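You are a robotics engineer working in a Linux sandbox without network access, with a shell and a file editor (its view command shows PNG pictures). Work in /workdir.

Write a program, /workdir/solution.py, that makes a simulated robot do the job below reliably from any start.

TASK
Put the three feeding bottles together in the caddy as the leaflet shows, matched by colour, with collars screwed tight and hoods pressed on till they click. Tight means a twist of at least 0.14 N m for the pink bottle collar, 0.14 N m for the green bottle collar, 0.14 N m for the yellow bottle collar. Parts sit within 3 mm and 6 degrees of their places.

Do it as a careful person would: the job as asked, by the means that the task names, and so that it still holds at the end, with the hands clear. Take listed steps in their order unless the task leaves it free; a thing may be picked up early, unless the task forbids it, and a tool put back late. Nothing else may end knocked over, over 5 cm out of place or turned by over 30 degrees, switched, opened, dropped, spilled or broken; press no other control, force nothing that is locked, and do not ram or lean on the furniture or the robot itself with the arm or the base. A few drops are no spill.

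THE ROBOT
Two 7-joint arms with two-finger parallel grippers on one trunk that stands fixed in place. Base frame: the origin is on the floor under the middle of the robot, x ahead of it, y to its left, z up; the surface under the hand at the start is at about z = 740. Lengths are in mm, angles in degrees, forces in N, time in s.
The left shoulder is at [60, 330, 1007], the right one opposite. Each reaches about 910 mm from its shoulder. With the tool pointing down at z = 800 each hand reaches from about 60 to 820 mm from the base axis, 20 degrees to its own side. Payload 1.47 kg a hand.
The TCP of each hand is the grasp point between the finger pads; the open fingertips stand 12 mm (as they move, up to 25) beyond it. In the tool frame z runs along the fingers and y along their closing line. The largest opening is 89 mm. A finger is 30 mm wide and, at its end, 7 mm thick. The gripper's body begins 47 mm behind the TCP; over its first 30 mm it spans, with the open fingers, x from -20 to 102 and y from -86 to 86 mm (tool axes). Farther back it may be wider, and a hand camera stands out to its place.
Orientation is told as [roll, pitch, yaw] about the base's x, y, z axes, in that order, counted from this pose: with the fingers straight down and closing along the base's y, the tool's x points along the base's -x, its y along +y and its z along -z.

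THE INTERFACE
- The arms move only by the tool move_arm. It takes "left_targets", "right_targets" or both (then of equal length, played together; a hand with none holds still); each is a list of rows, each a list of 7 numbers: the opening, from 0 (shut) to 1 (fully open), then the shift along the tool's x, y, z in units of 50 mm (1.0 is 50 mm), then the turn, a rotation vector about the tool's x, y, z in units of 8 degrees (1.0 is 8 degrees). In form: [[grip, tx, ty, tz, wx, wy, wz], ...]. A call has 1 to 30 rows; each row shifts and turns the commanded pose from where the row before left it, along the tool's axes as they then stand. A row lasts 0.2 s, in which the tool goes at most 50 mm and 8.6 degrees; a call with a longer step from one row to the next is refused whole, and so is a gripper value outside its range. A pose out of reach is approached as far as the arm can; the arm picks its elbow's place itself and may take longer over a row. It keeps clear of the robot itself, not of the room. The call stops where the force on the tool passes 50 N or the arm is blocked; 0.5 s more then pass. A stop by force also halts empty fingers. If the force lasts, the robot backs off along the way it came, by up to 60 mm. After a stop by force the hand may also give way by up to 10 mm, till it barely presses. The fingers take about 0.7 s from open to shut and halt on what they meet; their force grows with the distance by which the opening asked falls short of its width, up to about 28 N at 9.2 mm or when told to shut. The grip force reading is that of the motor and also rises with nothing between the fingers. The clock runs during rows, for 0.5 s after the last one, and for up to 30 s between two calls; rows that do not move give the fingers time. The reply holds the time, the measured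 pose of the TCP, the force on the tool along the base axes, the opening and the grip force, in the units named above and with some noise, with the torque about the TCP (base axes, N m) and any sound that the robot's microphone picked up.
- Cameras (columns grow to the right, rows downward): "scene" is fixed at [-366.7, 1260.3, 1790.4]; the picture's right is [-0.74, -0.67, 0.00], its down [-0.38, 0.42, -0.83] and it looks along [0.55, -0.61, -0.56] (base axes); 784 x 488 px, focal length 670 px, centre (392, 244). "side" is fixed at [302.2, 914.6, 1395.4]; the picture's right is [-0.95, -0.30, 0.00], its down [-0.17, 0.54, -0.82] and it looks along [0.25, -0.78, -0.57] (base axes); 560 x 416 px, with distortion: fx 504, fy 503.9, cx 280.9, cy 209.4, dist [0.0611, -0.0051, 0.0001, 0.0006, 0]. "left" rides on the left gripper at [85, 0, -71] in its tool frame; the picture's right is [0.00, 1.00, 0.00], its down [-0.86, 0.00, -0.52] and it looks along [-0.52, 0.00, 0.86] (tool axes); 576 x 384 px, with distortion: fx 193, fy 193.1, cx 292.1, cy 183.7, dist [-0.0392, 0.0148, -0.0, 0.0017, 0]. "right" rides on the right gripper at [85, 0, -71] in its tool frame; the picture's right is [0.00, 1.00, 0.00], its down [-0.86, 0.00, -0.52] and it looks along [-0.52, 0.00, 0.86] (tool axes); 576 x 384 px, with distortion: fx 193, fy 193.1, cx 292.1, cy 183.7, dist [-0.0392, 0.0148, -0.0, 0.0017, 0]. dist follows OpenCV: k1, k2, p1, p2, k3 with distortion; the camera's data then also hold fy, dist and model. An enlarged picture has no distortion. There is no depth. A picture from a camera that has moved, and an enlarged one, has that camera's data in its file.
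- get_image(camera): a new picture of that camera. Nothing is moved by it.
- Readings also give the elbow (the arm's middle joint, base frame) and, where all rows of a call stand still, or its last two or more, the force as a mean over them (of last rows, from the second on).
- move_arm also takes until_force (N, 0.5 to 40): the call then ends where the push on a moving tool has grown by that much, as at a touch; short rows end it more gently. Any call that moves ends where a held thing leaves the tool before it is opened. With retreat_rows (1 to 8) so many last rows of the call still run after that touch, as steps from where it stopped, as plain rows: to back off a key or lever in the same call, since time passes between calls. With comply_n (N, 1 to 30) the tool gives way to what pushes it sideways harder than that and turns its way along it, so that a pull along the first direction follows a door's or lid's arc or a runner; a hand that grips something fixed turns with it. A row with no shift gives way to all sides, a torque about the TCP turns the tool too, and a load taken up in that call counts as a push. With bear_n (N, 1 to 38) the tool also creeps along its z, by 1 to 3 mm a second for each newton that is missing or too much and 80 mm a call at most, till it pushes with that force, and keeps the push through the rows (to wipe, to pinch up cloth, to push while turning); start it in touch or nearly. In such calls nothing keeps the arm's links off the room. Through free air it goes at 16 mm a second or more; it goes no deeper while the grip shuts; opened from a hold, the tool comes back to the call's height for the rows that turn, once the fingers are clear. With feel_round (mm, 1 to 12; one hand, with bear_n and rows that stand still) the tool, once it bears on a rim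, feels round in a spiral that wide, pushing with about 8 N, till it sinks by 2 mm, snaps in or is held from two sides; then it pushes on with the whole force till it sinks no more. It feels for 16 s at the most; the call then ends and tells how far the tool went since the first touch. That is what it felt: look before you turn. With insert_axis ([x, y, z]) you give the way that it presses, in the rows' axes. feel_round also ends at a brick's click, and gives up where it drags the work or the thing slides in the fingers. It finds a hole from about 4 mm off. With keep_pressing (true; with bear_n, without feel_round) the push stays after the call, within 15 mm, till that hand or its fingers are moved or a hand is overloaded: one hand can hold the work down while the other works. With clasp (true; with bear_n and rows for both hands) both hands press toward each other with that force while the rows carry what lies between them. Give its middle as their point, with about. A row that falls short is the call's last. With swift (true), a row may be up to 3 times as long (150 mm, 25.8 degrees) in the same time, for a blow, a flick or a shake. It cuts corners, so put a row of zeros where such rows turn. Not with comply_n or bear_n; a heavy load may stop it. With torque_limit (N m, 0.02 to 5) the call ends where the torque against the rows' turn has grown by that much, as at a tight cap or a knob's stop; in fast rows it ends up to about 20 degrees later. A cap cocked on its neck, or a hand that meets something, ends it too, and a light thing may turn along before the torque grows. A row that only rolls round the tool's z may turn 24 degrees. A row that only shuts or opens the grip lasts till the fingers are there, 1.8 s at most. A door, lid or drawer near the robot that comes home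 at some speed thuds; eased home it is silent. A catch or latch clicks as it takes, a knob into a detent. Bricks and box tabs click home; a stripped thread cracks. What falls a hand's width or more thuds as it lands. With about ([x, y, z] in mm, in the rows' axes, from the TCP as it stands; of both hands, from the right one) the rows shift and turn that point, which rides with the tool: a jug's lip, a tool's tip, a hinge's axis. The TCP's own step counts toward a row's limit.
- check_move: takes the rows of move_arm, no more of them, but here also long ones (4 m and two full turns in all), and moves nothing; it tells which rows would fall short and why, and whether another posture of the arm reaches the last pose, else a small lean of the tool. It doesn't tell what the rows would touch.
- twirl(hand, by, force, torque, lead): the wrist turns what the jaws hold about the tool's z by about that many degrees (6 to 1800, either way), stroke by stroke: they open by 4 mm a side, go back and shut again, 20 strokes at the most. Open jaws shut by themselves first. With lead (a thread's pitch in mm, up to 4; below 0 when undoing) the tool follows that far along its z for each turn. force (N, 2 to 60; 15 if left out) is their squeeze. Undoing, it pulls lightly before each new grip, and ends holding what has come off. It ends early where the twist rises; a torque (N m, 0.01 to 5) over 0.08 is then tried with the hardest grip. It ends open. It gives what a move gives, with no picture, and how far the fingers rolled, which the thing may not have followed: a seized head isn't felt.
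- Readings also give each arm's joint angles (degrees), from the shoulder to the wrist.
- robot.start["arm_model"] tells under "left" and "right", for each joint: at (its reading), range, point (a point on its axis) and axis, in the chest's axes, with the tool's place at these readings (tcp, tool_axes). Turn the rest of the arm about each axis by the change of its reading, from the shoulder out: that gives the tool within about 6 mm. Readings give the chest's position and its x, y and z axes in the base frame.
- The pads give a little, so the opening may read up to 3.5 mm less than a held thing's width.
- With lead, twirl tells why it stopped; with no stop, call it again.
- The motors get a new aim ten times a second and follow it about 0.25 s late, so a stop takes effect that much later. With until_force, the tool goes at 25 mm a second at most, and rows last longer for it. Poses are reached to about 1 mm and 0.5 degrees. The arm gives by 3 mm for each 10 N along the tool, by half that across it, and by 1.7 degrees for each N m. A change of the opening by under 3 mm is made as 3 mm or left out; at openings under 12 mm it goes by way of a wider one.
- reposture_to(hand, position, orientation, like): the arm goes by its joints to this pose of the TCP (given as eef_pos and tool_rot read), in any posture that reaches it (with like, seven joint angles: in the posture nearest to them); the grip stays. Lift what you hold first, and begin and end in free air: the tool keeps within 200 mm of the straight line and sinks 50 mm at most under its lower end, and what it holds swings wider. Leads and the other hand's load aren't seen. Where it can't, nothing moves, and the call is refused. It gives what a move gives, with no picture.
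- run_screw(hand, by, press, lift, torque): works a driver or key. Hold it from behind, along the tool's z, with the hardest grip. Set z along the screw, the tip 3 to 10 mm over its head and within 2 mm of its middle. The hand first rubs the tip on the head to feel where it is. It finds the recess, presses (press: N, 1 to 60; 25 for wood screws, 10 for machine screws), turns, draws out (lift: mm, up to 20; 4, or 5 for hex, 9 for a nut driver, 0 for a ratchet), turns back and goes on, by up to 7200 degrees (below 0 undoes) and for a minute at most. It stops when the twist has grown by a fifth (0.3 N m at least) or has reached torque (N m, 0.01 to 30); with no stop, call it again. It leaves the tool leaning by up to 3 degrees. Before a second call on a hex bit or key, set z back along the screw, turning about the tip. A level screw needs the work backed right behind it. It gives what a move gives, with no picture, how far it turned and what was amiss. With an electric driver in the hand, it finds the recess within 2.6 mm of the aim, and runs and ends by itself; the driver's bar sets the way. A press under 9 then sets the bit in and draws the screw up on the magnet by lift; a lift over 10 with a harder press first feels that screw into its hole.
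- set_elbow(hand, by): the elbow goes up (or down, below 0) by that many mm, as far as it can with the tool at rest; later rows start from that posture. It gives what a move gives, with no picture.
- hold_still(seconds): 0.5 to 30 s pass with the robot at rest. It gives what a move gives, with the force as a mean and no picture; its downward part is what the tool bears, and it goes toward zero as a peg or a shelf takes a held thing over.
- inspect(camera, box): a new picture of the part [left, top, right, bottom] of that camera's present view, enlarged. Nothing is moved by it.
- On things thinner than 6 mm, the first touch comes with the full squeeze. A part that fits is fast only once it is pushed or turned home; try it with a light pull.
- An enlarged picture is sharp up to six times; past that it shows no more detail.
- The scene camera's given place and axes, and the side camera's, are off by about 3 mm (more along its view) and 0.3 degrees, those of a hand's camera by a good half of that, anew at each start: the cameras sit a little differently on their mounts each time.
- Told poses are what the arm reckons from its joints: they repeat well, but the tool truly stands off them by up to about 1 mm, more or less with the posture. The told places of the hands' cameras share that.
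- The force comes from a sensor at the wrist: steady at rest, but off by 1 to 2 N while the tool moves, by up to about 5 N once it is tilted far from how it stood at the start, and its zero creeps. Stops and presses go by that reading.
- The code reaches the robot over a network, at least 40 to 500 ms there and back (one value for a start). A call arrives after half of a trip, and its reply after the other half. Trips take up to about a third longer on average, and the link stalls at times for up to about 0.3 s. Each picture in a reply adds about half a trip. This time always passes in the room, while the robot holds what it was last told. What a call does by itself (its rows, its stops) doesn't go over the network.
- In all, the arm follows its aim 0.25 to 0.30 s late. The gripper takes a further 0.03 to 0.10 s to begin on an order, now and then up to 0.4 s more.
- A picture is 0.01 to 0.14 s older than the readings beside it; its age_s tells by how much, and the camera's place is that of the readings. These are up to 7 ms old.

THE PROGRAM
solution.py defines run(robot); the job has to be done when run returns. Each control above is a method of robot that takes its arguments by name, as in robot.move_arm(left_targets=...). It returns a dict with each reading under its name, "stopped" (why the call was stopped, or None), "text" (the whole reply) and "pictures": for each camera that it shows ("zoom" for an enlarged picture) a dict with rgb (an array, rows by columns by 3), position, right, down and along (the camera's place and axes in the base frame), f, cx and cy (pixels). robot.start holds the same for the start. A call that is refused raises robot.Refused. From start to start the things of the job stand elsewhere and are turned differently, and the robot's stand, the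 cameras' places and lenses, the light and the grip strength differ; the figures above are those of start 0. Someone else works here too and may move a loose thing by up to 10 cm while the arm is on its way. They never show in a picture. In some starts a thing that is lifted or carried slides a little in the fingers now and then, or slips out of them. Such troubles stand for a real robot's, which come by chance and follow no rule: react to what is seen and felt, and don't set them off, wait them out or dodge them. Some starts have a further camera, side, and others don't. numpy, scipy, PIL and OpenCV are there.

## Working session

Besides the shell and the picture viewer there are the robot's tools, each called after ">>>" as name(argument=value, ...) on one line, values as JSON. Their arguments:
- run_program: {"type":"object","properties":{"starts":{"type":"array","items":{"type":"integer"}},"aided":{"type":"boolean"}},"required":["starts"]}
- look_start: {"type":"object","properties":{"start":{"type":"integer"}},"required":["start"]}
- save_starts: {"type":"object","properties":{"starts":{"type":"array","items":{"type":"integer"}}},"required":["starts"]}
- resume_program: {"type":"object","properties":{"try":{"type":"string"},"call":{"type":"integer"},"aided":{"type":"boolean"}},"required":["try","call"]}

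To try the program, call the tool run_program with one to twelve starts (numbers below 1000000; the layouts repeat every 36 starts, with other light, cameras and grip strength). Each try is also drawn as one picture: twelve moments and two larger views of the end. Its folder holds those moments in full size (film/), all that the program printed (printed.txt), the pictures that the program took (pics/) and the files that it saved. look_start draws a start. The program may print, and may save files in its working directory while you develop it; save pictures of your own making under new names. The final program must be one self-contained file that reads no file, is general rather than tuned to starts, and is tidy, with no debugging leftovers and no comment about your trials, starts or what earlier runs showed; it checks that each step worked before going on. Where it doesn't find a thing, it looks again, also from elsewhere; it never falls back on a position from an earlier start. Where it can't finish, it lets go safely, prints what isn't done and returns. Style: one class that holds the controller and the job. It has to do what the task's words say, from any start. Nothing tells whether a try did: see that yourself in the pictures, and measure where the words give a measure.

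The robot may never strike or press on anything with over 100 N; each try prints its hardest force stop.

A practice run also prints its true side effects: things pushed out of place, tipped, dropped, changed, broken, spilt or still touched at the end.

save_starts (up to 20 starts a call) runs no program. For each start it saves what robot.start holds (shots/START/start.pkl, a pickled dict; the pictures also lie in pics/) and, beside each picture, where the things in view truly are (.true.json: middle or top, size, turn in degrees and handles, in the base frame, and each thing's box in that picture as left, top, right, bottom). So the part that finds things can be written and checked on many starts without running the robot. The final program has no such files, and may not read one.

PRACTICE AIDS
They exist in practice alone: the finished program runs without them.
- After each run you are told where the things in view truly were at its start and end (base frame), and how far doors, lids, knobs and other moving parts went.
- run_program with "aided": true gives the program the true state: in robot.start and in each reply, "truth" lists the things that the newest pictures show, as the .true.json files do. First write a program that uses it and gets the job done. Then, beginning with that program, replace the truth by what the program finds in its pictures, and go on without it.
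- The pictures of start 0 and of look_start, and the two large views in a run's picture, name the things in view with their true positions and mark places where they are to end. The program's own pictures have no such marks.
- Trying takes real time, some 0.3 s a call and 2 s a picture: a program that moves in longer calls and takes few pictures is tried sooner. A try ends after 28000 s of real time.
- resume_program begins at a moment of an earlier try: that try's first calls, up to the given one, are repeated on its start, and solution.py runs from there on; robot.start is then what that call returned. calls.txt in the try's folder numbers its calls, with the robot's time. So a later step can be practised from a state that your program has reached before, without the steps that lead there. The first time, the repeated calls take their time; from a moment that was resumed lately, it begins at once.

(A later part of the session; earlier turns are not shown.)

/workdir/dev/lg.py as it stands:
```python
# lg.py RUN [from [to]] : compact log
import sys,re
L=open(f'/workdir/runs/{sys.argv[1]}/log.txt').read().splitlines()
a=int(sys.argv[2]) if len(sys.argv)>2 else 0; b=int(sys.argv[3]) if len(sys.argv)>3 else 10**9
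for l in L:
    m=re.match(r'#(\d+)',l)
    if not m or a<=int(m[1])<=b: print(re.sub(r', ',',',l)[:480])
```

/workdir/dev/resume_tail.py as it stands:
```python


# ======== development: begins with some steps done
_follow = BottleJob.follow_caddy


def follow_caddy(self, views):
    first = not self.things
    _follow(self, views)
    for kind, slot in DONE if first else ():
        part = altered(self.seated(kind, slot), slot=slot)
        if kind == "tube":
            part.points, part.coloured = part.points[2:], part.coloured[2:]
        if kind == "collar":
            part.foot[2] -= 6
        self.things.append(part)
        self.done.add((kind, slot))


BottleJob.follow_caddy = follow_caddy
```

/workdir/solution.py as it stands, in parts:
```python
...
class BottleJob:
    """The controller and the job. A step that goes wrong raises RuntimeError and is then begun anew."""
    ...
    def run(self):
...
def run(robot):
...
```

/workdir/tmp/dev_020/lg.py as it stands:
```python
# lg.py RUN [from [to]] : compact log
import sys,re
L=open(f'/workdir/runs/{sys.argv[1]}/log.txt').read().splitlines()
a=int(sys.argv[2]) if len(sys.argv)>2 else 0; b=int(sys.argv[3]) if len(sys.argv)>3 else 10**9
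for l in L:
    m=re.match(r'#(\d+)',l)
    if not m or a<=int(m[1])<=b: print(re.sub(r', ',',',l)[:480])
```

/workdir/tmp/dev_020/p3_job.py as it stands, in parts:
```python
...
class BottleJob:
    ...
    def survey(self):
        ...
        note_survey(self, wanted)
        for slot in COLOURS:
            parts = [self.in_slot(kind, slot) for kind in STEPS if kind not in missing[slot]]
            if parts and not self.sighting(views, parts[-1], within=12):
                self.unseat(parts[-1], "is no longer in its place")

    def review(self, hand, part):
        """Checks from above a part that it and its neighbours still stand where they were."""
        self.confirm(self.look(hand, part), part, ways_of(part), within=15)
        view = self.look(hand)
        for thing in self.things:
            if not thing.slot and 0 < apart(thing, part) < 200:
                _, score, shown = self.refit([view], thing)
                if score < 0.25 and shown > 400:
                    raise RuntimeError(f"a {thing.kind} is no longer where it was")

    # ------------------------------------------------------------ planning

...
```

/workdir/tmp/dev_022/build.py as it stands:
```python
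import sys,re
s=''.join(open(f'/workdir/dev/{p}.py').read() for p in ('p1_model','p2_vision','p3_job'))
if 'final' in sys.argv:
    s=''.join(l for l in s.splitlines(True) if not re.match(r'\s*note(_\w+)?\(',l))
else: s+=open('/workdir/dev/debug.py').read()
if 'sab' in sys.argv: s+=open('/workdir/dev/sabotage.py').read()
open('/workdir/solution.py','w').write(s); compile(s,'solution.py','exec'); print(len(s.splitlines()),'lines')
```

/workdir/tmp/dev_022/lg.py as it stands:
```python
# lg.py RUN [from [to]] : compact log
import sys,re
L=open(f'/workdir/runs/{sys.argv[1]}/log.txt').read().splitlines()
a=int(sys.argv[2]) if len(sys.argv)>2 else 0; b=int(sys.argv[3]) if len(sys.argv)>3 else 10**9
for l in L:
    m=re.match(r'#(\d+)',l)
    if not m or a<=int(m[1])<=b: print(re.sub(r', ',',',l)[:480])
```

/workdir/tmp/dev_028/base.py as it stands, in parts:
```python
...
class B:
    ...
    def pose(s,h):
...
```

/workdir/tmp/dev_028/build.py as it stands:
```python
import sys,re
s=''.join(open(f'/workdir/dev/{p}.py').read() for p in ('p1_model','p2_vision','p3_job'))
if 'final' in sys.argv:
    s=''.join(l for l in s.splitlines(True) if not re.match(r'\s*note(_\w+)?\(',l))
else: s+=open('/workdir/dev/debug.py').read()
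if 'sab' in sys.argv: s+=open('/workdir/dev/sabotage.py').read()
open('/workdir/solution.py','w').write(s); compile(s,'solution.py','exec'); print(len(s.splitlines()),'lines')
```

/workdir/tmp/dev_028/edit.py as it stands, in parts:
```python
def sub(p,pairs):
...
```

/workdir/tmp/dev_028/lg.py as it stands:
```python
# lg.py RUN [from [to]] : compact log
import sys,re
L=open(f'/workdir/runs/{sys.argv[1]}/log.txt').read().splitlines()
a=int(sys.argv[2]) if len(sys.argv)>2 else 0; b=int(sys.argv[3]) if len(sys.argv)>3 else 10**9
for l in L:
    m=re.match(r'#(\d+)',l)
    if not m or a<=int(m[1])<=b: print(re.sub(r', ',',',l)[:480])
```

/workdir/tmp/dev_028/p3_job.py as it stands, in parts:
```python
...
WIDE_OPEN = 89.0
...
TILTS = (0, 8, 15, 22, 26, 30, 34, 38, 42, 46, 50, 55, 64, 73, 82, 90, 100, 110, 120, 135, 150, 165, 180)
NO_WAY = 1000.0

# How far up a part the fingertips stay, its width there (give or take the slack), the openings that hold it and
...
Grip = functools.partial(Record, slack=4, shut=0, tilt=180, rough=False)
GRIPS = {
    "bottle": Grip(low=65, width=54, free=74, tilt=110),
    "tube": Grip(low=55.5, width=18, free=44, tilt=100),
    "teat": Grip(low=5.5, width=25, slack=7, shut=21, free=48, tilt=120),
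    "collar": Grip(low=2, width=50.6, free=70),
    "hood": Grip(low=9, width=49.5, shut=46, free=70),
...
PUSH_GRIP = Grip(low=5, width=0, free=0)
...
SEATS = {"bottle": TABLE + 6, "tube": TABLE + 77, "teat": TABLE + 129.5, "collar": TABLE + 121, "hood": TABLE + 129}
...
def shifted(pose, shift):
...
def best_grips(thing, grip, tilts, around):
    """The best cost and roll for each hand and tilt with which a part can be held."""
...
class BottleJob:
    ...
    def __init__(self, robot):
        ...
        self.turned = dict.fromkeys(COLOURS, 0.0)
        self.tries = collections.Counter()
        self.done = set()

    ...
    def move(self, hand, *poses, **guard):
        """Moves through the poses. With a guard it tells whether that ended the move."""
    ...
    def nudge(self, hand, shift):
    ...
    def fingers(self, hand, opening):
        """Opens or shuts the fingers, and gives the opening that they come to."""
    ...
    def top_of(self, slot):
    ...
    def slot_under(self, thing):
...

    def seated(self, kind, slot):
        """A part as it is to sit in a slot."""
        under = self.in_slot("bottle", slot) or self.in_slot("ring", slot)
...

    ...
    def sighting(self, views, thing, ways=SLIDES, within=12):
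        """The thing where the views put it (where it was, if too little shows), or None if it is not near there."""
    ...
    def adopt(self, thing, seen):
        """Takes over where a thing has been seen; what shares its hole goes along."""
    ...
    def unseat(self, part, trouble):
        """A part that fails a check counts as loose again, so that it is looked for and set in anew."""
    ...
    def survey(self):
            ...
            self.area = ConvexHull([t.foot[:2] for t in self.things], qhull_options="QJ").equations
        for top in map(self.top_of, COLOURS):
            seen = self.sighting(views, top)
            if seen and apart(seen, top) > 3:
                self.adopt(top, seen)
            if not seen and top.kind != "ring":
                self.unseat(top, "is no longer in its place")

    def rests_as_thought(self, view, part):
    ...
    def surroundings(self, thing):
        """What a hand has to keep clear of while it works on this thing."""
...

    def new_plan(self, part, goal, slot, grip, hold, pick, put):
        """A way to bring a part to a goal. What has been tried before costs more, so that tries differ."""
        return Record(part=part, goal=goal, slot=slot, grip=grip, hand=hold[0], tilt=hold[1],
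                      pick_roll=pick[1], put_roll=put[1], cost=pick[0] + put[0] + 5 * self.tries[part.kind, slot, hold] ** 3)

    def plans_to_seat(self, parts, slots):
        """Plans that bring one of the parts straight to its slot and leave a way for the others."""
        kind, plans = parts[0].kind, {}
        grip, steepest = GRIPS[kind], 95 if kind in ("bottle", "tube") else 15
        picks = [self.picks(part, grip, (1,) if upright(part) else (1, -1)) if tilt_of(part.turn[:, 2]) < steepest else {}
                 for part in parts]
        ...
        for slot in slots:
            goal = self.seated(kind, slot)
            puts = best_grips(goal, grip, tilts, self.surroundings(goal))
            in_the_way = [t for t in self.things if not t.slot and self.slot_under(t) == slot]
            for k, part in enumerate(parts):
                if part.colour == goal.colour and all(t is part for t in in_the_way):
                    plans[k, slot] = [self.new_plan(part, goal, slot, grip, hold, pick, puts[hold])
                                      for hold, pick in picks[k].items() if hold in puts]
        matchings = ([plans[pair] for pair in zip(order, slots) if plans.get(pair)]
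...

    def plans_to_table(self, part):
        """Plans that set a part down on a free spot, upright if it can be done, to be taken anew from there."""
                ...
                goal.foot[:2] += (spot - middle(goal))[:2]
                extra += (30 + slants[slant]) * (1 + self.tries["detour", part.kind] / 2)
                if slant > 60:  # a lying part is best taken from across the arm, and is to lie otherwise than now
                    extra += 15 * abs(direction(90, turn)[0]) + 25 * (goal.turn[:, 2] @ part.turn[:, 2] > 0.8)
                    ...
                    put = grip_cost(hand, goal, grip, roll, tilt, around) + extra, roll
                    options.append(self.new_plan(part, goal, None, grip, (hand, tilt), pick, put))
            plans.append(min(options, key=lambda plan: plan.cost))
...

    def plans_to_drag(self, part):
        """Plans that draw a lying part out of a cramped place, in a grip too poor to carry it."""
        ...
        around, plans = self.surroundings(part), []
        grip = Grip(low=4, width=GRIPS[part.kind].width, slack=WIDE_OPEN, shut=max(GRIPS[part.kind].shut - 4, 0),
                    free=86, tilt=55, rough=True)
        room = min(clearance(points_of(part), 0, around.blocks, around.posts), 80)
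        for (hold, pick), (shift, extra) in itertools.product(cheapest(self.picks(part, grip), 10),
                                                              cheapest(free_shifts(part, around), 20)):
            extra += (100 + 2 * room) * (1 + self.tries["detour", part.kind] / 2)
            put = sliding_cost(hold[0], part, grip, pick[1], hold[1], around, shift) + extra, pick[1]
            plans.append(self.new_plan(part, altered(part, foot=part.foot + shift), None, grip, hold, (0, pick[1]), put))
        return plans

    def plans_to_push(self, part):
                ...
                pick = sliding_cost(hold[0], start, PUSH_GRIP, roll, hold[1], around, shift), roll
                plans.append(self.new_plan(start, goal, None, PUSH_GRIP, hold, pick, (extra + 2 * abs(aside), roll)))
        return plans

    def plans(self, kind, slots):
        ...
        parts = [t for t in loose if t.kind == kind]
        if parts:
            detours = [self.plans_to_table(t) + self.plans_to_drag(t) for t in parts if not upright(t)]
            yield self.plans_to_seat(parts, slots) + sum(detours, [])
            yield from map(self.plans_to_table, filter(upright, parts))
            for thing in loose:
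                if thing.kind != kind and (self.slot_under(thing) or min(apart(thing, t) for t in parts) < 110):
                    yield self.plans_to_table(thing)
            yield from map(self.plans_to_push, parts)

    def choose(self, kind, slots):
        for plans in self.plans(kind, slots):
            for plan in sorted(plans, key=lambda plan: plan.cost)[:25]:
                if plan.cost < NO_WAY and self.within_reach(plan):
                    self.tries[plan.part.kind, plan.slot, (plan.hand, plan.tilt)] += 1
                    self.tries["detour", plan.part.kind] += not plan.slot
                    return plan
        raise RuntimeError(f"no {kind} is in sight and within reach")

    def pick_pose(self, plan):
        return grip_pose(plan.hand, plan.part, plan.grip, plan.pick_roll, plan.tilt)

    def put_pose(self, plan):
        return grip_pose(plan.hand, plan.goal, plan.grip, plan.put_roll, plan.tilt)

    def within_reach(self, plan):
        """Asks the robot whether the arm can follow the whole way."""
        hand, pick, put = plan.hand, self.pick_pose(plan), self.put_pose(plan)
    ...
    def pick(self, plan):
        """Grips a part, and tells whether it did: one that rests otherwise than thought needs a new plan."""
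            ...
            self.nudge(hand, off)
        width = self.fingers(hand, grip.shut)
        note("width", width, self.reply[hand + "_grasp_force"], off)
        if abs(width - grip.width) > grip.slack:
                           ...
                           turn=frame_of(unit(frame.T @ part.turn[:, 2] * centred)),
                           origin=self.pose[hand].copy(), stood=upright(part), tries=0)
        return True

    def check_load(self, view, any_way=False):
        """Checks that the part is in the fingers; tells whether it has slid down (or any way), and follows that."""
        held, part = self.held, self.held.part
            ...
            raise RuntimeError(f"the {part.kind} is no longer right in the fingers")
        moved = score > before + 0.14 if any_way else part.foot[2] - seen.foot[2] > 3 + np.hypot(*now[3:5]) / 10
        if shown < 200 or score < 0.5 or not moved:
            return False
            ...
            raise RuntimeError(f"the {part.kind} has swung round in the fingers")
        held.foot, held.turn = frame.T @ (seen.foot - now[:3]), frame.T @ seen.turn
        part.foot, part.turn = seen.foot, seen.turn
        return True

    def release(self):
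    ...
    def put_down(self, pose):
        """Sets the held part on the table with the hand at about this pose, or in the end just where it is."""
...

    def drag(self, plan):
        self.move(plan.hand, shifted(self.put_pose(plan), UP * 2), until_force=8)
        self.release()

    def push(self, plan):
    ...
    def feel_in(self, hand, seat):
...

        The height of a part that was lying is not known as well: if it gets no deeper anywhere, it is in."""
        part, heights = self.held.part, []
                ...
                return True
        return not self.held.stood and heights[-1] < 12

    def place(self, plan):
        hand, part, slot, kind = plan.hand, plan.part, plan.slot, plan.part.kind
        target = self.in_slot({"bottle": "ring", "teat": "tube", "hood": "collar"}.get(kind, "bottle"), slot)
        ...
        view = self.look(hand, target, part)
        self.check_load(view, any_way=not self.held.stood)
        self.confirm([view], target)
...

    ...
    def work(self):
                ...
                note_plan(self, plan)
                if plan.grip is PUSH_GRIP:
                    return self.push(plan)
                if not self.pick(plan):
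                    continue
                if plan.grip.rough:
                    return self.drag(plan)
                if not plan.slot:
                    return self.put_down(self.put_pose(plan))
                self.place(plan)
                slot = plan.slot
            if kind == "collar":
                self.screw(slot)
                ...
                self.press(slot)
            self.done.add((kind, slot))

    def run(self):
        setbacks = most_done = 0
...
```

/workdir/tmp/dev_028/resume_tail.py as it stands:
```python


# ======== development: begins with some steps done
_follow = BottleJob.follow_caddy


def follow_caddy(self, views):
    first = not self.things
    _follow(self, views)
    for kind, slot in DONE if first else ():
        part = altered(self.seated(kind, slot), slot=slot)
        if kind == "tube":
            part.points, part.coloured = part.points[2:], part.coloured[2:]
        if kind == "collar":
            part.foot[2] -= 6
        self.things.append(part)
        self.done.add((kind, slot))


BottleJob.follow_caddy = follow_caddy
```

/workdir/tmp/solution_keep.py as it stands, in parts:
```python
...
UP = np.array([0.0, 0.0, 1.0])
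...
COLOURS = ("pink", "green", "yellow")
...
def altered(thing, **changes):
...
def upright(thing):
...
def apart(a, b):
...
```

View /workdir/runs/029_start185/mine_a.png

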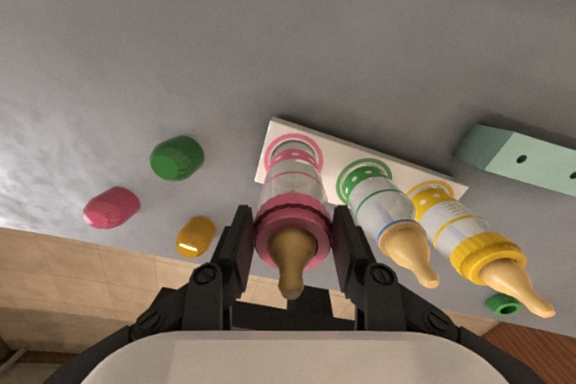

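```bash
cd /workdir && cat dev/edit.py && cat > tmp/e1.py <<'E'
import sys; sys.path.insert(0,'dev')
from edit import sub
sub('dev/p3_job.py', [
('''NO_WAY = 1000.0
''','''AWKWARD, NO_WAY = 300.0, 1000.0  # costs of a plan
'''),
('''        self.tries = collections.Counter()
''','''        self.tries, self.detours = collections.Counter(), collections.Counter()
'''),
('''    def seated(self, kind, slot):
''','''    def loose_on(self, slot):
        return [t for t in self.things if not t.slot and self.slot_under(t) == slot]

    def seated(self, kind, slot):
'''),
('''        for top in map(self.top_of, COLOURS):
            seen = self.sighting(views, top)
            if seen and apart(seen, top) > 3:
                self.adopt(top, seen)
            if not seen and top.kind != "ring":
                self.unseat(top, "is no longer in its place")
''','''        for slot in COLOURS:
            self.check_slot(views, slot)

    def check_slot(self, views, slot):
        """Checks the part on top. A collar that has fallen onto its own bottle has caught the thread, and stays."""
        top = self.top_of(slot)
        for part in self.loose_on(slot):
            if (top.kind, part.kind, part.colour) == ("teat", "collar", slot) and abs(part.foot[2] - SEATS["collar"] + 3) < 7:
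                part.foot, part.turn, part.slot = np.append(top.foot[:2], min(part.foot[2], SEATS["collar"])), np.eye(3), slot
        if top is self.top_of(slot) and not self.loose_on(slot):
            seen = self.sighting(views, top)
            if seen and apart(seen, top) > 3:
                self.adopt(top, seen)
            if not seen and top.kind != "ring":
                self.unseat(top, "is no longer in its place")
'''),
('''    def new_plan(self, part, goal, slot, grip, hold, pick, put):
        """A way to bring a part to a goal. What has been tried before costs more, so that tries differ."""
        return Record(part=part, goal=goal, slot=slot, grip=grip, hand=hold[0], tilt=hold[1],
                      pick_roll=pick[1], put_roll=put[1], cost=pick[0] + put[0] + 5 * self.tries[part.kind, slot, hold] ** 3)

    def plans_to_seat(self, parts, slots):
        """Plans that bring one of the parts straight to its slot and leave a way for the others."""
        kind, plans = parts[0].kind, {}
        grip, steepest = GRIPS[kind], 95 if kind in ("bottle", "tube") else 15
''','''    def new_plan(self, action, part, goal, grip, hold, pick, put):
        """A way to bring a part to a goal. What has been tried before costs more, so that tries differ."""
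        return Record(action=action, part=part, goal=goal, grip=grip, hand=hold[0], tilt=hold[1], pick_roll=pick[1],
                      put_roll=put[1], cost=pick[0] + put[0] + 5 * self.tries[part.kind, goal.slot, hold] ** 3)

    def plans_to_seat(self, kind, parts, slots):
        """Plans that bring one of the parts straight to its slot and leave a way for the others."""
        grip, steepest, plans = GRIPS[kind], 95 if kind in ("bottle", "tube") else 15, {}
'''),
('''            goal = self.seated(kind, slot)
            puts = best_grips(goal, grip, tilts, self.surroundings(goal))
            in_the_way = [t for t in self.things if not t.slot and self.slot_under(t) == slot]
            for k, part in enumerate(parts):
                if part.colour == goal.colour and all(t is part for t in in_the_way):
                    plans[k, slot] = [self.new_plan(part, goal, slot, grip, hold, pick, puts[hold])
''','''            goal = altered(self.seated(kind, slot), slot=slot)
            puts = best_grips(goal, grip, tilts, self.surroundings(goal))
            for k, part in enumerate(parts):
                if part.colour == goal.colour and all(t is part for t in self.loose_on(slot)):
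                    plans[k, slot] = [self.new_plan(self.place, part, goal, grip, hold, pick, puts[hold])
'''),
('''                extra += (30 + slants[slant]) * (1 + self.tries["detour", part.kind] / 2)
''','''                extra += (30 + slants[slant]) * (1 + self.detours[self.set_aside] / 2)
'''),
('''self.new_plan(part, goal, None, grip, (hand, tilt), pick, put))''','''self.new_plan(self.set_aside, part, goal, grip, (hand, tilt), pick, put))'''),
('''        grip = Grip(low=4, width=GRIPS[part.kind].width, slack=WIDE_OPEN, shut=max(GRIPS[part.kind].shut - 4, 0),
                    free=86, tilt=55, rough=True)
''','''        grip = Grip(low=4, width=GRIPS[part.kind].width, slack=WIDE_OPEN, free=86, tilt=55, rough=True)
'''),
('''            extra += (100 + 2 * room) * (1 + self.tries["detour", part.kind] / 2)
''','''            extra += (100 + 2 * room) * (1 + self.detours[self.drag] / 2)
'''),
('''            plans.append(self.new_plan(part, altered(part, foot=part.foot + shift), None, grip, hold, (0, pick[1]), put))
''','''            plans.append(self.new_plan(self.drag, part, altered(part, foot=part.foot + shift), grip, hold, (0, pick[1]), put))
'''),
('''                plans.append(self.new_plan(start, goal, None, PUSH_GRIP, hold, pick, (extra + 2 * abs(aside), roll)))
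''','''                put = extra + 2 * abs(aside) + 100 * (1 + self.detours[self.push]), roll
                plans.append(self.new_plan(self.push, start, goal, PUSH_GRIP, hold, pick, put))
'''),
('''        if parts:
            detours = [self.plans_to_table(t) + self.plans_to_drag(t) for t in parts if not upright(t)]
            yield self.plans_to_seat(parts, slots) + sum(detours, [])
            yield from map(self.plans_to_table, filter(upright, parts))
            for thing in loose:
                if thing.kind != kind and (self.slot_under(thing) or min(apart(thing, t) for t in parts) < 110):
                    yield self.plans_to_table(thing)
            yield from map(self.plans_to_push, parts)

    def choose(self, kind, slots):
        for plans in self.plans(kind, slots):
            for plan in sorted(plans, key=lambda plan: plan.cost)[:25]:
                if plan.cost < NO_WAY and self.within_reach(plan):
                    self.tries[plan.part.kind, plan.slot, (plan.hand, plan.tilt)] += 1
                    self.tries["detour", plan.part.kind] += not plan.slot
                    return plan
        raise RuntimeError(f"no {kind} is in sight and within reach")
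''','''        detours = [self.plans_to_table(t) + self.plans_to_drag(t) for t in parts if not upright(t)]
        yield self.plans_to_seat(kind, parts, slots) + sum(detours, [])
        yield from map(self.plans_to_table, filter(upright, parts))
        for thing in loose:
            if thing.kind != kind and (self.slot_under(thing) or any(apart(thing, t) < 110 for t in parts)):
                yield self.plans_to_table(thing)
        yield from map(self.plans_to_push, parts)

    def ranked_plans(self, kind, slots):
        """The plans in the order in which they are tried: the awkward ones are kept till the end."""
        awkward = []
        for plans in self.plans(kind, slots):
            plans = sorted(plans, key=lambda plan: plan.cost)[:25]
            yield from (plan for plan in plans if plan.cost < AWKWARD)
            awkward += [plan for plan in plans if AWKWARD <= plan.cost < NO_WAY]
        yield from sorted(awkward, key=lambda plan: plan.cost)

    def choose(self, kind, slots):
        plan = next(filter(self.within_reach, self.ranked_plans(kind, slots)), None)
        if not plan:
            raise RuntimeError(f"no {kind} is in sight and within reach")
        self.tries[plan.part.kind, plan.goal.slot, (plan.hand, plan.tilt)] += 1
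        self.detours[plan.action] += 1
        return plan
'''),
('''        width = self.fingers(hand, grip.shut)
        note("width"''','''        width = self.nip(hand) if grip.rough else self.fingers(hand, grip.shut)
        note("width"'''),
('''origin=self.pose[hand].copy(), stood=upright(part), tries=0)
        return True
''','''origin=self.pose[hand].copy(), exact=upright(part), tries=0)
        return True

    def nip(self, hand):
        """Shuts the fingers step by step till they hold something, and gives its width."""
        for opening in range(74, 0, -4):
            width = self.fingers(hand, opening)
            if self.reply[hand + "_grasp_force"] > 4:
                return width
        raise RuntimeError("the fingers have got nothing")
'''),
('''        """Checks that the part is in the fingers; tells whether it has slid down (or any way), and follows that."""''',
 '''        """Checks that the part is in the fingers; tells whether it has slid in them, and follows that."""'''),
('''        moved = score > before + 0.14 if any_way else part.foot[2] - seen.foot[2] > 3 + np.hypot(*now[3:5]) / 10
''','''        sunk, noise = part.foot[2] - seen.foot[2], 3 + np.hypot(*now[3:5]) / 10
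        moved = score > before + 0.14 if any_way else sunk > noise or (sunk < -noise and score > before + 0.1)
'''),
('''        held.foot, held.turn = frame.T @ (seen.foot - now[:3]), frame.T @ seen.turn
''','''        held.foot, held.turn, held.exact = frame.T @ (seen.foot - now[:3]), frame.T @ seen.turn, False
'''),
('''    def drag(self, plan):
        self.move(plan.hand, shifted(self.put_pose(plan), UP * 2), until_force=8)
        self.release()
''','''    def set_aside(self, plan):
        self.put_down(self.put_pose(plan))

    def drag(self, plan):
        self.nudge(plan.hand, UP * 3)
        self.move(plan.hand, shifted(self.put_pose(plan), UP * 3), until_force=10)
        self.release()
'''),
('''        The height of a part that was lying is not known as well: if it gets no deeper anywhere, it is in."""''',
 '''        The height of a part that was lying or has slid is not known as well: if it gets no deeper anywhere, it is in."""'''),
('''        return not self.held.stood and heights[-1] < 12''','''        return not self.held.exact and heights[-1] < 12'''),
('''plan.hand, plan.part, plan.slot, plan.part.kind''','''plan.hand, plan.part, plan.goal.slot, plan.part.kind'''),
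('''any_way=not self.held.stood''','''any_way=not self.held.exact'''),
('''                if plan.grip is PUSH_GRIP:
                    return self.push(plan)
                if not self.pick(plan):
                    continue
                if plan.grip.rough:
                    return self.drag(plan)
                if not plan.slot:
                    return self.put_down(self.put_pose(plan))
                self.place(plan)
                slot = plan.slot
''','''                if plan.action != self.push and not self.pick(plan):
                    continue
                plan.action(plan)
                slot = plan.goal.slot
                if not slot:
                    return
'''),
('''            self.done.add((kind, slot))
''','''            self.done.add((kind, slot))
            self.detours.clear()
'''),
])
E
python tmp/e1.py; grep -n "plan.slot\|\.stood\|plan\.grip\.rough\|PUSH_GRIP\|\"detour\"" dev/*.py | cut -c1-220
```

```text
def sub(p,pairs):
    s=open(p).read()
    for a,b in pairs:
        assert s.count(a)==1,(s.count(a),a)
        s=s.replace(a,b)
    open(p,'w').write(s)
dev/cover.py:29:            if p.grip is PUSH_GRIP:
dev/debug.py:41:    note("PLAN", plan.part.kind, plan.part.colour, "->", plan.slot or (np.round(plan.goal.foot).tolist(), int(tilt_of(plan.goal.turn[:, 2]))), plan.hand + "ROUGH" * plan.grip.rough + "PUSH" * (plan.grip i
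dev/p3_job.py:31:PUSH_GRIP = Grip(low=5, width=0, free=0)
dev/p3_job.py:665:                pick = sliding_cost(hold[0], start, PUSH_GRIP, roll, hold[1], around, shift), roll
dev/p3_job.py:667:                plans.append(self.new_plan(self.push, start, goal, PUSH_GRIP, hold, pick, put))
dev/replan.py:16:        for p in P[:3]+[p for p in P if p.grip.rough][:1]: print(p.part.kind,p.slot,p.hand,p.tilt,'rough'*p.grip.rough+'push'*(p.grip is PUSH_GRIP),round(p.cost),p.goal.foot.round(),int(tilt_of(p.goal.tu
```

```bash
cd /workdir && cat dev/sabotage.py; sed -n 1,200p dev/debug.py | grep -n "plan" | cut -c1-240; cat dev/cover2.py | cut -c1-200
```

```text
# ======== development: drops parts on purpose, on their way
_place = BottleJob.place


def place(self, plan):
    if not hasattr(self, "rng"):
        self.rng = np.random.default_rng(int(abs(sum(self.robot.start["pictures"]["scene"]["position"])) * 1000))
        self.sab = {kind: self.rng.integers(0, 3) for kind in STEPS if self.rng.random() < SHARE.get(kind, 0.4)}
        note("SABOTAGE", self.sab)
    kind, hand = plan.part.kind, plan.hand
    if self.sab.get(kind, -1) != sum(k == kind for k, _ in self.done):
        return _place(self, plan)
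    del self.sab[kind]
    self.rise(hand)
    route = self.route(hand, self.above(hand, self.put_pose(plan)))
    pose = route[self.rng.integers(len(route) // 2, len(route))].copy()
    pose[3:5] += direction(90, self.rng.uniform(0, 360))[:2] * self.rng.uniform(0, 6)
    self.move(hand, pose)
    note("DROP", kind, plan.part.foot, int(tilt_of(plan.part.turn[:, 2])), "t", self.reply["time"])
    self.held = None
    self.fingers(hand, 80)
    raise RuntimeError("dropped on purpose")


BottleJob.place = place
SHARE = {"teat": 0.7, "tube": 0.6, "bottle": 0.3, "hood": 0.3}
PATIENCE = 9
36:def note_check(plan, verdict):
37:    if "fall short" in verdict: note("check", plan.hand, plan.tilt, plan.cost, verdict[:160])
40:def note_plan(j, plan):
41:    note("PLAN", plan.part.kind, plan.part.colour, "->", plan.slot or (np.round(plan.goal.foot).tolist(), int(tilt_of(plan.goal.turn[:, 2]))), plan.hand + "ROUGH" * plan.grip.rough + "PUSH" * (plan.grip is PUSH_GRIP), plan.tilt, plan.cos
# cover2.py move|drop seed0 seed1 : a part moved or dropped at random; can the planner cope?
import sys; sys.path.insert(0,'/workdir/dev')
from cover import *
def case(mode,seed):
    rng=np.random.default_rng(seed); n=rng.choice(sorted(W)); j=world(n); kind=STEPS[rng.integers(5)]
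    for k in STEPS[:STEPS.index(kind)]:
        for c in COLOURS: seat(j,next(t for t in j.things if t.kind==k and not t.slot and t.colour==PART_COLOURS.get(k,c)),c)
    slots=list(rng.permutation(COLOURS)); slots=[str(s) for s in slots]
    for _ in range(rng.integers(3)):
        c=slots.pop(); P=[t for t in j.things if t.kind==kind and not t.slot and t.colour==PART_COLOURS.get(kind,c)]
        seat(j,P[rng.integers(len(P))],c)
    P=[t for t in j.things if t.kind==kind and not t.slot]; part=P[rng.integers(len(P))]; around=j.surroundings(part)
    for _ in range(600):
        d=direction(90,rng.uniform(0,360))*rng.uniform(15,100 if mode=='move' else 90)
        if mode=='wall': d=j.in_slot('ring','green').foot+direction(90,rng.uniform(0,360))*rng.uniform(50,190)-middle(part)
        tilt=0 if mode=='move' and kind!='tube' else rng.choice({'bottle':[90],'tube':[73,73,128] if mode!='move' else [0,73],'teat':[109],'collar':[180,0,0],'hood':[90,119,180,0]}[kind])
        new=new_thing(kind,part.colour,(0,0),tilt,rng.uniform(0,360)); new.foot[:2]+=(middle(part)+d-middle(new))[:2]
        gap=clearance(points_of(new),0,around.blocks,around.posts)
        if gap>(8 if mode=='move' else -0.5) and (mode!='wall' or clearance(points_of(new),0,around.blocks)<6): break
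    else: return None
    part.foot,part.turn=new.foot,new.turn
    return j,n,part,slots
if __name__=='__main__':
    mode=sys.argv[1]; bad=tot=0
    for seed in range(int(sys.argv[2]),int(sys.argv[3])) if len(sys.argv)==4 else map(int,sys.argv[2:]):
        c=case(mode,seed)
        if not c: continue
        j,n,part,slots=c; around=j.surroundings(part); info=f'{seed} L{n} {part.kind} {middle(part)[:2].round()} t{tilt_of(part.turn[:,2]):.0f} h{bearing(part.turn[:,2]):.0f} gap {clearance(points_of(
        l,ok=solve(j,part.kind,slots,100); tot+=1; bad+=not ok
        if len(sys.argv)>4 or not ok or l.count('TABLE')>2 or any(int(x)>170 for x in __import__('re').findall(r'/(\d+)',l)): print(info,l,flush=True)
    print(mode,bad,'of',tot)
```

```bash
cd /workdir && sed -i 's/"->", plan.slot or/"->", plan.goal.slot or/' dev/debug.py && sed -i 's/p\.slot,p\.hand/p.goal.slot,p.hand/' dev/replan.py && sed -n 15,50p dev/cover.py | cut -c1-220; grep -n "DROP\|PRINT" runs/028_start185/log.txt | head -5;  python dev/lg.py 028_start193 0 480 | grep "PLAN\|PRINT" | cut -c1-80;  python dev/lg.py 028_start188 0 440 | grep "PLAN\|PRINT" | cut -c1-80
```

```text
    j=BottleJob(R(ST)); LOG.job=j; j.make_way_for=lambda h:None
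    j.things=[altered(new_thing(k,c,f),foot=f.copy(),turn=t.copy(),slot=s) for k,c,f,t,s in W[n][0]]; j.fixtures=W[n][1]
    j.area=ConvexHull([t.foot[:2] for t in j.things]).equations
    return j
def seat(j,part,slot):
    part.foot=j.seated(part.kind,slot).foot; part.turn=np.eye(3); part.slot=slot
def solve(j,kind,slots,show=25):
    line=''; n=0
    while slots:
        try: p=j.choose(kind,slots)
        except RuntimeError as e: return line+f'FAIL({kind}) ',False
        if not p.slot:
            n+=1
            if n>6: return line+f'LOOP({kind}) ',False
            if p.grip is PUSH_GRIP:
                line+=f'PUSH({p.hand[0]}{p.tilt}/{p.cost:.0f}) '
                t=min((t for t in j.things if t.kind==p.part.kind and not t.slot),key=lambda t:np.linalg.norm(middle(t)-p.part.foot))
                d=p.goal.foot-p.part.foot; t.foot=t.foot+d-unit(d)*10; continue
            line+=f'TABLE({p.part.kind} {p.hand[0]}{p.tilt}{"R"*p.grip.rough}/{p.cost:.0f}>{int(tilt_of(p.goal.turn[:,2]))}) '
            g=p.goal if tilt_of(p.goal.turn[:,2])>55 else new_thing(p.part.kind,p.part.colour,middle(p.goal))
            p.part.foot,p.part.turn=g.foot,g.turn; continue
        if p.cost>show: line+=f'{kind}:{p.hand[0]}{p.tilt}/{p.cost:.0f} '
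        seat(j,p.part,p.slot); slots.remove(p.slot); j.pose[p.hand]=j.put_pose(p)
        if kind=='collar':
            h,t,a,b=j.work_pose(p.part,SCREW_GRIP,120); p.part.foot[2]-=6
            if t>15 or a-b<100: line+=f'(screw {h[0]}{t},{a-b:.0f}) '
    return line,True
if __name__=='__main__':
  for n in map(int,sys.argv[1:]) if sys.argv[1:] else sorted(W):
    if n not in W: continue
    j=world(n); t0=time.time(); line=f'{n} ({len(j.fixtures)}): '
    for kind in STEPS:
        l,ok=solve(j,kind,list(COLOURS)); line+=l
        if not ok: break
    print(line,round(time.time()-t0),flush=True)
63:#134 DROP tube [605.7, 47.5, 910.6] 2 t 212.70
65:#135 PRINT Setback: dropped on purpose
107:#228 DROP teat [630.0, 109.9, 937.2] 3 t 353.90
108:#229 PRINT Setback: dropped on purpose
162:#357 DROP collar [619.5, 235.1, 940.3] 3 t 607.60
#24 PLAN bottle green -> green left 0 0.00 [519.8,208.3,740.0] 0 [0.0,-0.0,-14.8
#45 PLAN bottle yellow -> yellow left 0 0.00 [509.6,319.8,740.0] 0 [0.0,-0.0,-1.
#55 PRINT Setback: dropped on purpose
#81 PLAN bottle pink -> pink left 0 0.45 [600.4,398.5,740.0] 0 [0.0,0.0,7.2] [0.
#103 PLAN bottle yellow -> yellow left 8 4.15 [584.6,73.8,748.9] 0 [7.7,-3.8,-26
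#122 PLAN tube blue -> green right 0 0.00 [619.0,-161.0,740.0] 0 [0.0,0.0,16.8] 
#140 PLAN tube blue -> pink right 0 0.00 [434.5,-311.7,740.0] 0 [0.0,0.0,2.8] [0
#150 PRINT Setback: dropped on purpose
#173 PLAN tube blue -> pink left 8 5.22 [351.4,-278.7,740.0] 0 [3.5,-7.2,-64.4] 
#192 PLAN tube blue -> yellow left -64 89.78 [431.4,-99.9,743.8] 73 [28.3,-7.3,-
#214 PLAN teat yellow -> yellow left 0 0.00 [380.9,-124.9,740.0] 0 [0.0,-0.0,-54
#237 PLAN teat yellow -> pink right 0 3.88 [622.1,-22.5,740.0] 0 [0.0,-0.0,-16.3
#243 PRINT Setback: a teat is not where it was
#266 PLAN teat yellow -> green right 0 0.45 [626.6,-87.7,740.0] 0 [0.0,0.0,8.2] 
#285 PLAN teat yellow -> pink left 8 12.74 [496.3,-125.4,740.0] 0 [8.0,-0.2,-1.2
#296 PRINT Setback: dropped on purpose
#319 PLAN teat yellow -> ([360.0,-66.0,758.0],109) leftROUGH -8 156.43 [420.8,-3
#353 PLAN teat yellow -> ([531.0,319.0,758.0],109) left -110 168.89 [415.4,-32.2
#388 PLAN teat yellow -> ([403.0,-228.0,753.0],42) left 90 97.68 [532.5,315.3,75
#423 PLAN teat yellow -> pink left 0 1.96 [399.3,-227.0,740.0] 0 [0.0,-0.0,-58.6
#446 PLAN collar pink -> pink left 0 0.00 [290.4,-180.7,740.0] 0 [0.0,-0.0,-65.7
#474 PRINT Setback: the collar of the pink bottle does not sit right
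#26 PLAN bottle pink -> pink left 0 3.76 [722.4,328.1,740.0] 0 [0.0,-0.0,-0.2] [
#48 PLAN bottle green -> green left 8 5.43 [702.6,108.9,740.0] 0 [7.6,-2.6,-19.0
#68 PLAN bottle yellow -> yellow left 22 14.99 [788.1,148.8,740.0] 0 [21.3,-5.3,
#96 PLAN tube blue -> pink right 0 0.00 [479.4,-458.1,740.0] 0 [0.0,-0.0,-17.0] 
#114 PLAN tube blue -> yellow right 34 18.41 [848.1,-222.5,740.0] 0 [33.7,4.6,7.
#124 PRINT Setback: dropped on purpose
#147 PLAN tube blue -> green right 38 19.54 [811.5,-41.3,740.0] 0 [35.5,13.6,21.
#169 PLAN tube blue -> ([851.0,-291.0,744.0],73) rightROUGH 30 292.19 [874.9,-22
#202 PLAN tube blue -> ([848.0,-232.0,744.0],73) rightROUGH 26 392.38 [872.1,-29
#233 PLAN tube blue -> ([857.0,-172.0,744.0],73) rightROUGH 26 484.80 [869.2,-24
#267 PLAN tube blue -> ([890.0,-305.0,744.0],73) rightROUGH 34 519.73 [889.6,-23
#300 PLAN tube blue -> ([907.0,-382.0,744.0],73) rightROUGH 42 829.98 [907.1,-31
#333 PLAN tube blue -> yellow right -46 141.11 [915.8,-387.7,743.8] 73 [27.2,-12
#355 PLAN teat yellow -> pink right 0 0.00 [670.2,-200.2,740.0] 0 [0.0,0.0,12.0]
#375 PLAN teat yellow -> green left 0 1.16 [467.1,-127.0,740.0] 0 [0.0,-0.0,-78.
#386 PRINT Setback: dropped on purpose
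#409 PLAN teat yellow -> green right 15 16.28 [776.5,-382.5,740.0] 0 [11.4,9.8,4
#434 PLAN teat yellow -> ([632.0,-116.0,758.0],109) rightROUGH -15 206.26 [562.9
```

```bash
cd /workdir && sed -i 's/if not p.slot:/if not p.goal.slot:/; s/seat(j,p.part,p.slot); slots.remove(p.slot)/seat(j,p.part,p.goal.slot); slots.remove(p.goal.slot); j.detours.clear()/' dev/cover.py && cat > dev/resume.py <<'E'
# resume.py n_full_steps [kind:slot ...] : dev build that begins with steps done
import sys,subprocess
subprocess.run([sys.executable,'/workdir/dev/build.py'])
STEPS=("bottle","tube","teat","collar","hood"); C=("pink","green","yellow")
D=[(k,c) for k in STEPS[:int(sys.argv[1])] for c in C]+[tuple(a.split(':')) for a in sys.argv[2:] if ':' in a]
s=open('/workdir/dev/resume_tail.py').read()+f'DONE={D!r}\n'
for a in sys.argv[2:]:
    if a.startswith('upto='): s+=f'_und=BottleJob.undone\nBottleJob.undone=lambda self:[s for s in _und(self) if STEPS.index(s[0])<={int(a[5:])}]\n'
open('/workdir/solution.py','a').write(s)
E
python dev/resume.py 2 teat:pink upto=2
```

```text
1640 lines
```

>>> resume_program(try="028_start188", call=386, aided=true)

```text
start 188: the program ran to its end; ended at 1203 s after 249 calls; force stops 0; side effects: none; picture: runs/030_start188/film.png
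truly, at the start (base frame, mm): bottle caddy middle [588.0, -13.0, 755.0], turned 13.0 degrees; pink feeding bottle middle [720.0, 328.0, 800.0], turned 169.0 degrees; vent tube middle [809.0, -39.0, 773.0], turned -117.0 degrees; teat middle [668.0, -198.0, 761.0], turned -92.0 degrees; green feeding bottle middle [700.0, 109.0, 800.0], turned 150.0 degrees; vent tube middle [478.0, -457.0, 773.0], turned -29.0 degrees; teat middle [466.0, -126.0, 761.0], turned 92.0 degrees; yellow feeding bottle middle [785.0, 150.0, 800.0], turned -101.0 degrees; vent tube middle [846.0, -221.0, 773.0], turned 125.0 degrees; teat middle [775.0, -381.0, 761.0], turned 88.0 degrees; pink bottle collar middle [620.0, -325.0, 750.0], turned -136.0 degrees; pink bottle hood middle [572.0, 345.0, 765.0], turned 47.0 degrees; green bottle collar middle [506.0, -341.0, 750.0], turned -38.0 degrees; green bottle hood middle [539.0, 169.0, 765.0], turned 156.0 degrees; yellow bottle collar middle [561.0, -164.0, 750.0], turned 175.0 degrees; yellow bottle hood middle [480.0, 279.0, 765.0], turned 146.0 degrees
truly, at the end (base frame, mm): bottle caddy middle [588.0, -13.0, 755.0], turned 13.0 degrees; pink feeding bottle middle [497.0, -35.0, 806.0], turned 129.0 degrees; vent tube middle [589.0, -14.0, 850.0], turned -106.0 degrees; teat middle [497.0, -36.0, 890.0], turned -80.0 degrees; green feeding bottle middle [588.0, -13.0, 806.0], turned 135.0 degrees; vent tube middle [497.0, -36.0, 850.0], turned 21.0 degrees; teat middle [681.0, 8.0, 890.0], turned 82.0 degrees; yellow feeding bottle middle [682.0, 9.0, 806.0], turned -98.0 degrees; vent tube middle [681.0, 9.0, 850.0], turned -154.0 degrees; teat middle [590.0, -14.0, 890.0], turned 77.0 degrees; pink bottle collar middle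 [620.0, -325.0, 750.0], turned -136.0 degrees; pink bottle hood middle [572.0, 345.0, 765.0], turned 47.0 degrees; green bottle collar middle [506.0, -341.0, 750.0], turned -38.0 degrees; green bottle hood middle [539.0, 169.0, 765.0], turned 156.0 degrees; yellow bottle collar middle [561.0, -164.0, 750.0], turned 175.0 degrees; yellow bottle hood middle [480.0, 279.0, 765.0], turned 146.0 degrees
Setback: a part has slipped out of the fingers
All three bottles are put together.
```

```bash
cd /workdir && python dev/lg.py 030_start188 | grep -v "repost\|now\|rack\|leaf\|survey \|rests\|pick\|held\|SURVEY" | cut -c1-170; python dev/resume.py 3 upto=3
```

```text
#11 mount left [-1.7,-0.3,-1.5]
#22 mount right [-2.1,0.3,3.7]
#23 rings 0.36 [590.0,-14.0,0.0] 13.50
#23       teat yellow [563.0,-103.0,758.0] tilt 109 to 156 ([(0.69,0),(0.82,109)],0.82,109) ERR [-0.3,-0.4,0.7] 108
#23   check_slot teat yellow [497.7,-38.1,869.5] d 1.96 0.87 7303 ERR [0.7,-2.1,0.5] 0
#23   check_slot tube blue [589.7,-14.2,817.0] d 0.36 0.89 8379 ERR [1.7,-1.2,0.2] 0
#23   check_slot tube blue [683.7,8.6,817.0] d 1.38 0.89 10314 ERR [1.7,-1.4,0.2] 0
#24 PLAN teat yellow -> green right 15 16.24 [776.2,-382.7,740.0] 0 [11.4,9.8,40.8] [12.9,7.7,30.8] t 757.90
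#32 width 23.70 7.40 [-0.3,-0.8,1.1]
#35   place tube blue [589.4,-14.5,817.0] d 0.76 0.94 774 ERR [1.4,-1.5,0.2] 0
#39 touch [0.1,-0.1,12.3] [0.0,-0.8,-0.1]
#42 touch [1.9,-0.4,-0.7] [0.0,-0.5,0.4]
#45   place teat yellow [591.0,-14.7,869.5] d 1.61 0.95 903 ERR [1.0,-0.7,0.5] 0
#46 PLAN teat yellow -> ([632.0,-115.0,758.0],109) rightROUGH -15 213.46 [562.9,-103.3,758.5] 109 [-3.9,14.5,-75.0] [-3.9,14.5,-75.0] t 804.20
#64 width 35.80 6.30 [0.6,-1.4,0.3]
#65 LOST teat foot [564.2,-105.1,761.2] from [551.5,-100.0,772.3] t 830.00
#65 PRINT Setback: a part has slipped out of the fingers
#87       teat yellow [560.0,-103.0,758.0] tilt 109 to 157 ([(0.7,0),(0.82,109)],0.82,108) ERR [0.6,0.0,0.7] 108
#87   check_slot teat yellow [497.6,-36.7,869.5] d 0.50 0.88 6477 ERR [0.6,-0.7,0.5] 0
#87   check_slot teat yellow [591.0,-15.1,869.5] d 1.76 0.86 8465 ERR [1.0,-1.1,0.5] 0
#87   check_slot tube blue [684.0,8.4,817.0] d 1.65 0.89 10224 ERR [2.0,-1.6,0.2] 0
#88 PLAN teat yellow -> ([629.0,-115.0,758.0],109) rightROUGH -22 295.46 [560.0,-102.5,758.5] 109 [-5.7,21.3,-75.0] [-5.7,21.3,-75.0] t 862.20
#106 width 32.00 5.30 [-0.5,-0.0,-1.0]
#132       teat yellow [625.0,-114.0,758.0] tilt 109 to 160 ([(0.66,0),(0.81,109)],0.83,109) ERR [0.4,-1.0,0.7] 108
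#132   check_slot teat yellow [497.7,-37.8,869.5] d 1.62 0.88 9167 ERR [0.7,-1.8,0.5] 0
#132   check_slot teat yellow [591.4,-15.6,869.5] d 2.32 0.88 9226 ERR [1.4,-1.6,0.5] 0
#132   check_slot tube blue [683.7,9.0,817.0] d 1.55 0.88 8794 ERR [1.7,-1.0,0.2] 0
#133 PLAN teat yellow -> ([643.0,-102.0,758.0],109) right 120 132.06 [625.1,-113.7,758.5] 109 [-10.4,3.7,160.3] [3.7,-10.4,-70.4] t 941.90
#140 width 22.70 5.80 [-0.5,-0.0,-0.8]
#170       teat yellow [644.0,-101.0,758.0] tilt 109 to -72 ([(0.68,0),(0.85,109)],0.85,109) ERR [1.5,-1.3,0.7] 108
#170   check_slot teat yellow [497.4,-37.5,869.5] d 1.34 0.90 5649 ERR [0.4,-1.5,0.5] 0
#170   check_slot teat yellow [591.2,-14.5,869.5] d 1.82 0.87 7394 ERR [1.2,-0.5,0.5] 0
#170   check_slot tube blue [683.7,8.7,817.0] d 1.45 0.90 9500 ERR [1.7,-1.3,0.2] 0
#171 PLAN teat yellow -> ([637.0,-125.0,753.0],42) right 100 115.83 [644.5,-101.4,758.5] 109 [-2.8,8.6,-72.2] [54.6,19.4,19.6] t 1033.70
#179 width 22.70 6.30 [1.2,-0.1,0.3]
#206   check_slot teat yellow [497.6,-38.0,869.5] d 1.87 0.86 7672 ERR [0.6,-2.0,0.5] 0
#206   check_slot teat yellow [590.9,-15.3,869.5] d 1.76 0.88 9761 ERR [0.9,-1.3,0.5] 0
#206   check_slot tube blue [683.7,8.5,817.0] d 1.36 0.89 10402 ERR [1.7,-1.5,0.2] 0
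#207 PLAN teat yellow -> yellow right 15 8.94 [633.7,-126.4,740.0] 0 [12.4,8.5,34.5] [13.2,7.2,28.5] t 1115.60
#215 width 24.00 5.70 [-0.6,1.2,-0.3]
#218   place tube blue [682.9,9.0,817.0] d 0.97 0.94 831 ERR [0.9,-1.0,0.2] 0
#222 touch [0.6,0.1,10.9] [0.7,-0.5,-0.2]
#225   place teat yellow [682.0,7.3,869.5] d 1.89 0.95 905 ERR [1.0,-0.7,0.5] 0
#247   check_slot teat yellow [497.9,-38.1,869.5] d 1.91 0.90 7895 ERR [0.9,-2.1,0.5] 0
#247   check_slot teat yellow [591.5,-15.2,869.5] d 2.24 0.90 8546 ERR [1.5,-1.2,0.5] 0
#247   check_slot teat yellow [682.5,7.4,869.5] d 1.69 0.88 10386 ERR [1.5,-0.6,0.5] 0
#249 PRINT All three bottles are put together.
#249 cpu 94.07
1640 lines
```

>>> resume_program(try="028_start185", call=358, aided=true)

```text
start 185: the program ran to its end; ended at 1008 s after 229 calls; force stops 0; side effects: none; picture: runs/031_start185/film.png
truly, at the start (base frame, mm): bottle caddy middle [614.0, 142.0, 755.0], turned -92.0 degrees; pink feeding bottle middle [733.0, 463.0, 800.0], turned -83.0 degrees; vent tube middle [518.0, 253.0, 773.0], turned 52.0 degrees; teat middle [583.0, -53.0, 761.0], turned -123.0 degrees; green feeding bottle middle [727.0, 246.0, 800.0], turned 147.0 degrees; vent tube middle [700.0, 35.0, 780.0], turned -18.0 degrees; teat middle [547.0, -161.0, 761.0], turned 54.0 degrees; yellow feeding bottle middle [790.0, 369.0, 800.0], turned -93.0 degrees; vent tube middle [768.0, 118.0, 773.0], turned 116.0 degrees; teat middle [778.0, -215.0, 761.0], turned 2.0 degrees; pink bottle collar middle [489.0, -16.0, 750.0], turned 165.0 degrees; pink bottle hood middle [475.0, 474.0, 765.0], turned -93.0 degrees; green bottle collar middle [427.0, -276.0, 750.0], turned 127.0 degrees; green bottle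 hood middle [581.0, 379.0, 765.0], turned 51.0 degrees; yellow bottle collar middle [460.0, 101.0, 750.0], turned 41.0 degrees; yellow bottle hood middle [453.0, 350.0, 765.0], turned -147.0 degrees
truly, at the end (base frame, mm): bottle caddy middle [618.0, 141.0, 755.0], turned -93.0 degrees; pink feeding bottle middle [621.0, 236.0, 806.0], turned -142.0 degrees; vent tube middle [621.0, 235.0, 850.0], turned -2.0 degrees; teat middle [621.0, 235.0, 890.0], turned -81.0 degrees; green feeding bottle middle [617.0, 141.0, 806.0], turned 124.0 degrees; vent tube middle [613.0, 47.0, 850.0], turned 2.0 degrees; teat middle [613.0, 46.0, 890.0], turned 44.0 degrees; yellow feeding bottle middle [613.0, 46.0, 806.0], turned -159.0 degrees; vent tube middle [618.0, 141.0, 850.0], turned 97.0 degrees; teat middle [617.0, 141.0, 890.0], turned 73.0 degrees; pink bottle collar middle [621.0, 236.0, 865.0], turned -177.0 degrees; pink bottle hood middle [475.0, 474.0, 765.0], turned -93.0 degrees; green bottle collar middle [617.0, 141.0, 865.0], turned 156.0 degrees; green bottle hood middle [581.0, 379.0, 765.0], turned 51.0 degrees; yellow bottle collar middle [613.0, 46.0, 865.0], turned 22.0 degrees; yellow bottle hood middle [453.0, 350.0, 765.0], turned -147.0 degrees
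All three bottles are put together.
```

>>> resume_program(try="028_start193", call=476, aided=true)

```text
start 193: the program ran to its end; ended at 1678 s after 432 calls; force stops 0; side effects: none; picture: runs/032_start193/film.png
truly, at the start (base frame, mm): bottle caddy middle [490.0, 78.0, 755.0], turned -2.0 degrees; pink feeding bottle middle [600.0, 398.0, 800.0], turned 176.0 degrees; vent tube middle [619.0, -160.0, 773.0], turned -18.0 degrees; teat middle [623.0, -23.0, 761.0], turned -9.0 degrees; green feeding bottle middle [520.0, 208.0, 800.0], turned -121.0 degrees; vent tube middle [351.0, -278.0, 773.0], turned -165.0 degrees; teat middle [386.0, -122.0, 761.0], turned 130.0 degrees; yellow feeding bottle middle [510.0, 319.0, 800.0], turned 34.0 degrees; vent tube middle [435.0, -312.0, 773.0], turned 150.0 degrees; teat middle [498.0, -126.0, 761.0], turned 164.0 degrees; pink bottle collar middle [292.0, -179.0, 750.0], turned -114.0 degrees; pink bottle hood middle [372.0, 405.0, 765.0], turned -15.0 degrees; green bottle collar middle [398.0, -396.0, 750.0], turned 53.0 degrees; green bottle hood middle [430.0, 198.0, 765.0], turned 144.0 degrees; yellow bottle collar middle [447.0, -48.0, 750.0], turned -175.0 degrees; yellow bottle hood middle [344.0, 291.0, 765.0], turned 12.0 degrees
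truly, at the end (base frame, mm): bottle caddy middle [492.0, 78.0, 755.0], turned -3.0 degrees; pink feeding bottle middle [397.0, 82.0, 806.0], turned 99.0 degrees; vent tube middle [492.0, 78.0, 850.0], turned -6.0 degrees; teat middle [492.0, 78.0, 890.0], turned 6.0 degrees; green feeding bottle middle [491.0, 78.0, 806.0], turned -152.0 degrees; vent tube middle [397.0, 82.0, 850.0], turned -157.0 degrees; teat middle [586.0, 73.0, 890.0], turned 153.0 degrees; yellow feeding bottle middle [586.0, 74.0, 806.0], turned -10.0 degrees; vent tube middle [586.0, 73.0, 850.0], turned -60.0 degrees; teat middle [396.0, 81.0, 890.0], turned -32.0 degrees; pink bottle collar middle [397.0, 82.0, 865.0], turned -67.0 degrees; pink bottle hood middle [372.0, 405.0, 765.0], turned -15.0 degrees; green bottle collar middle [491.0, 78.0, 865.0], turned 44.0 degrees; green bottle hood middle [430.0, 198.0, 765.0], turned 144.0 degrees; yellow bottle collar middle [586.0, 74.0, 865.0], turned 155.0 degrees; yellow bottle hood middle [344.0, 291.0, 765.0], turned 12.0 degrees
Setback: the collar of the green bottle does not sit right
Setback: the collar of the green bottle does not sit right
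All three bottles are put together.
```

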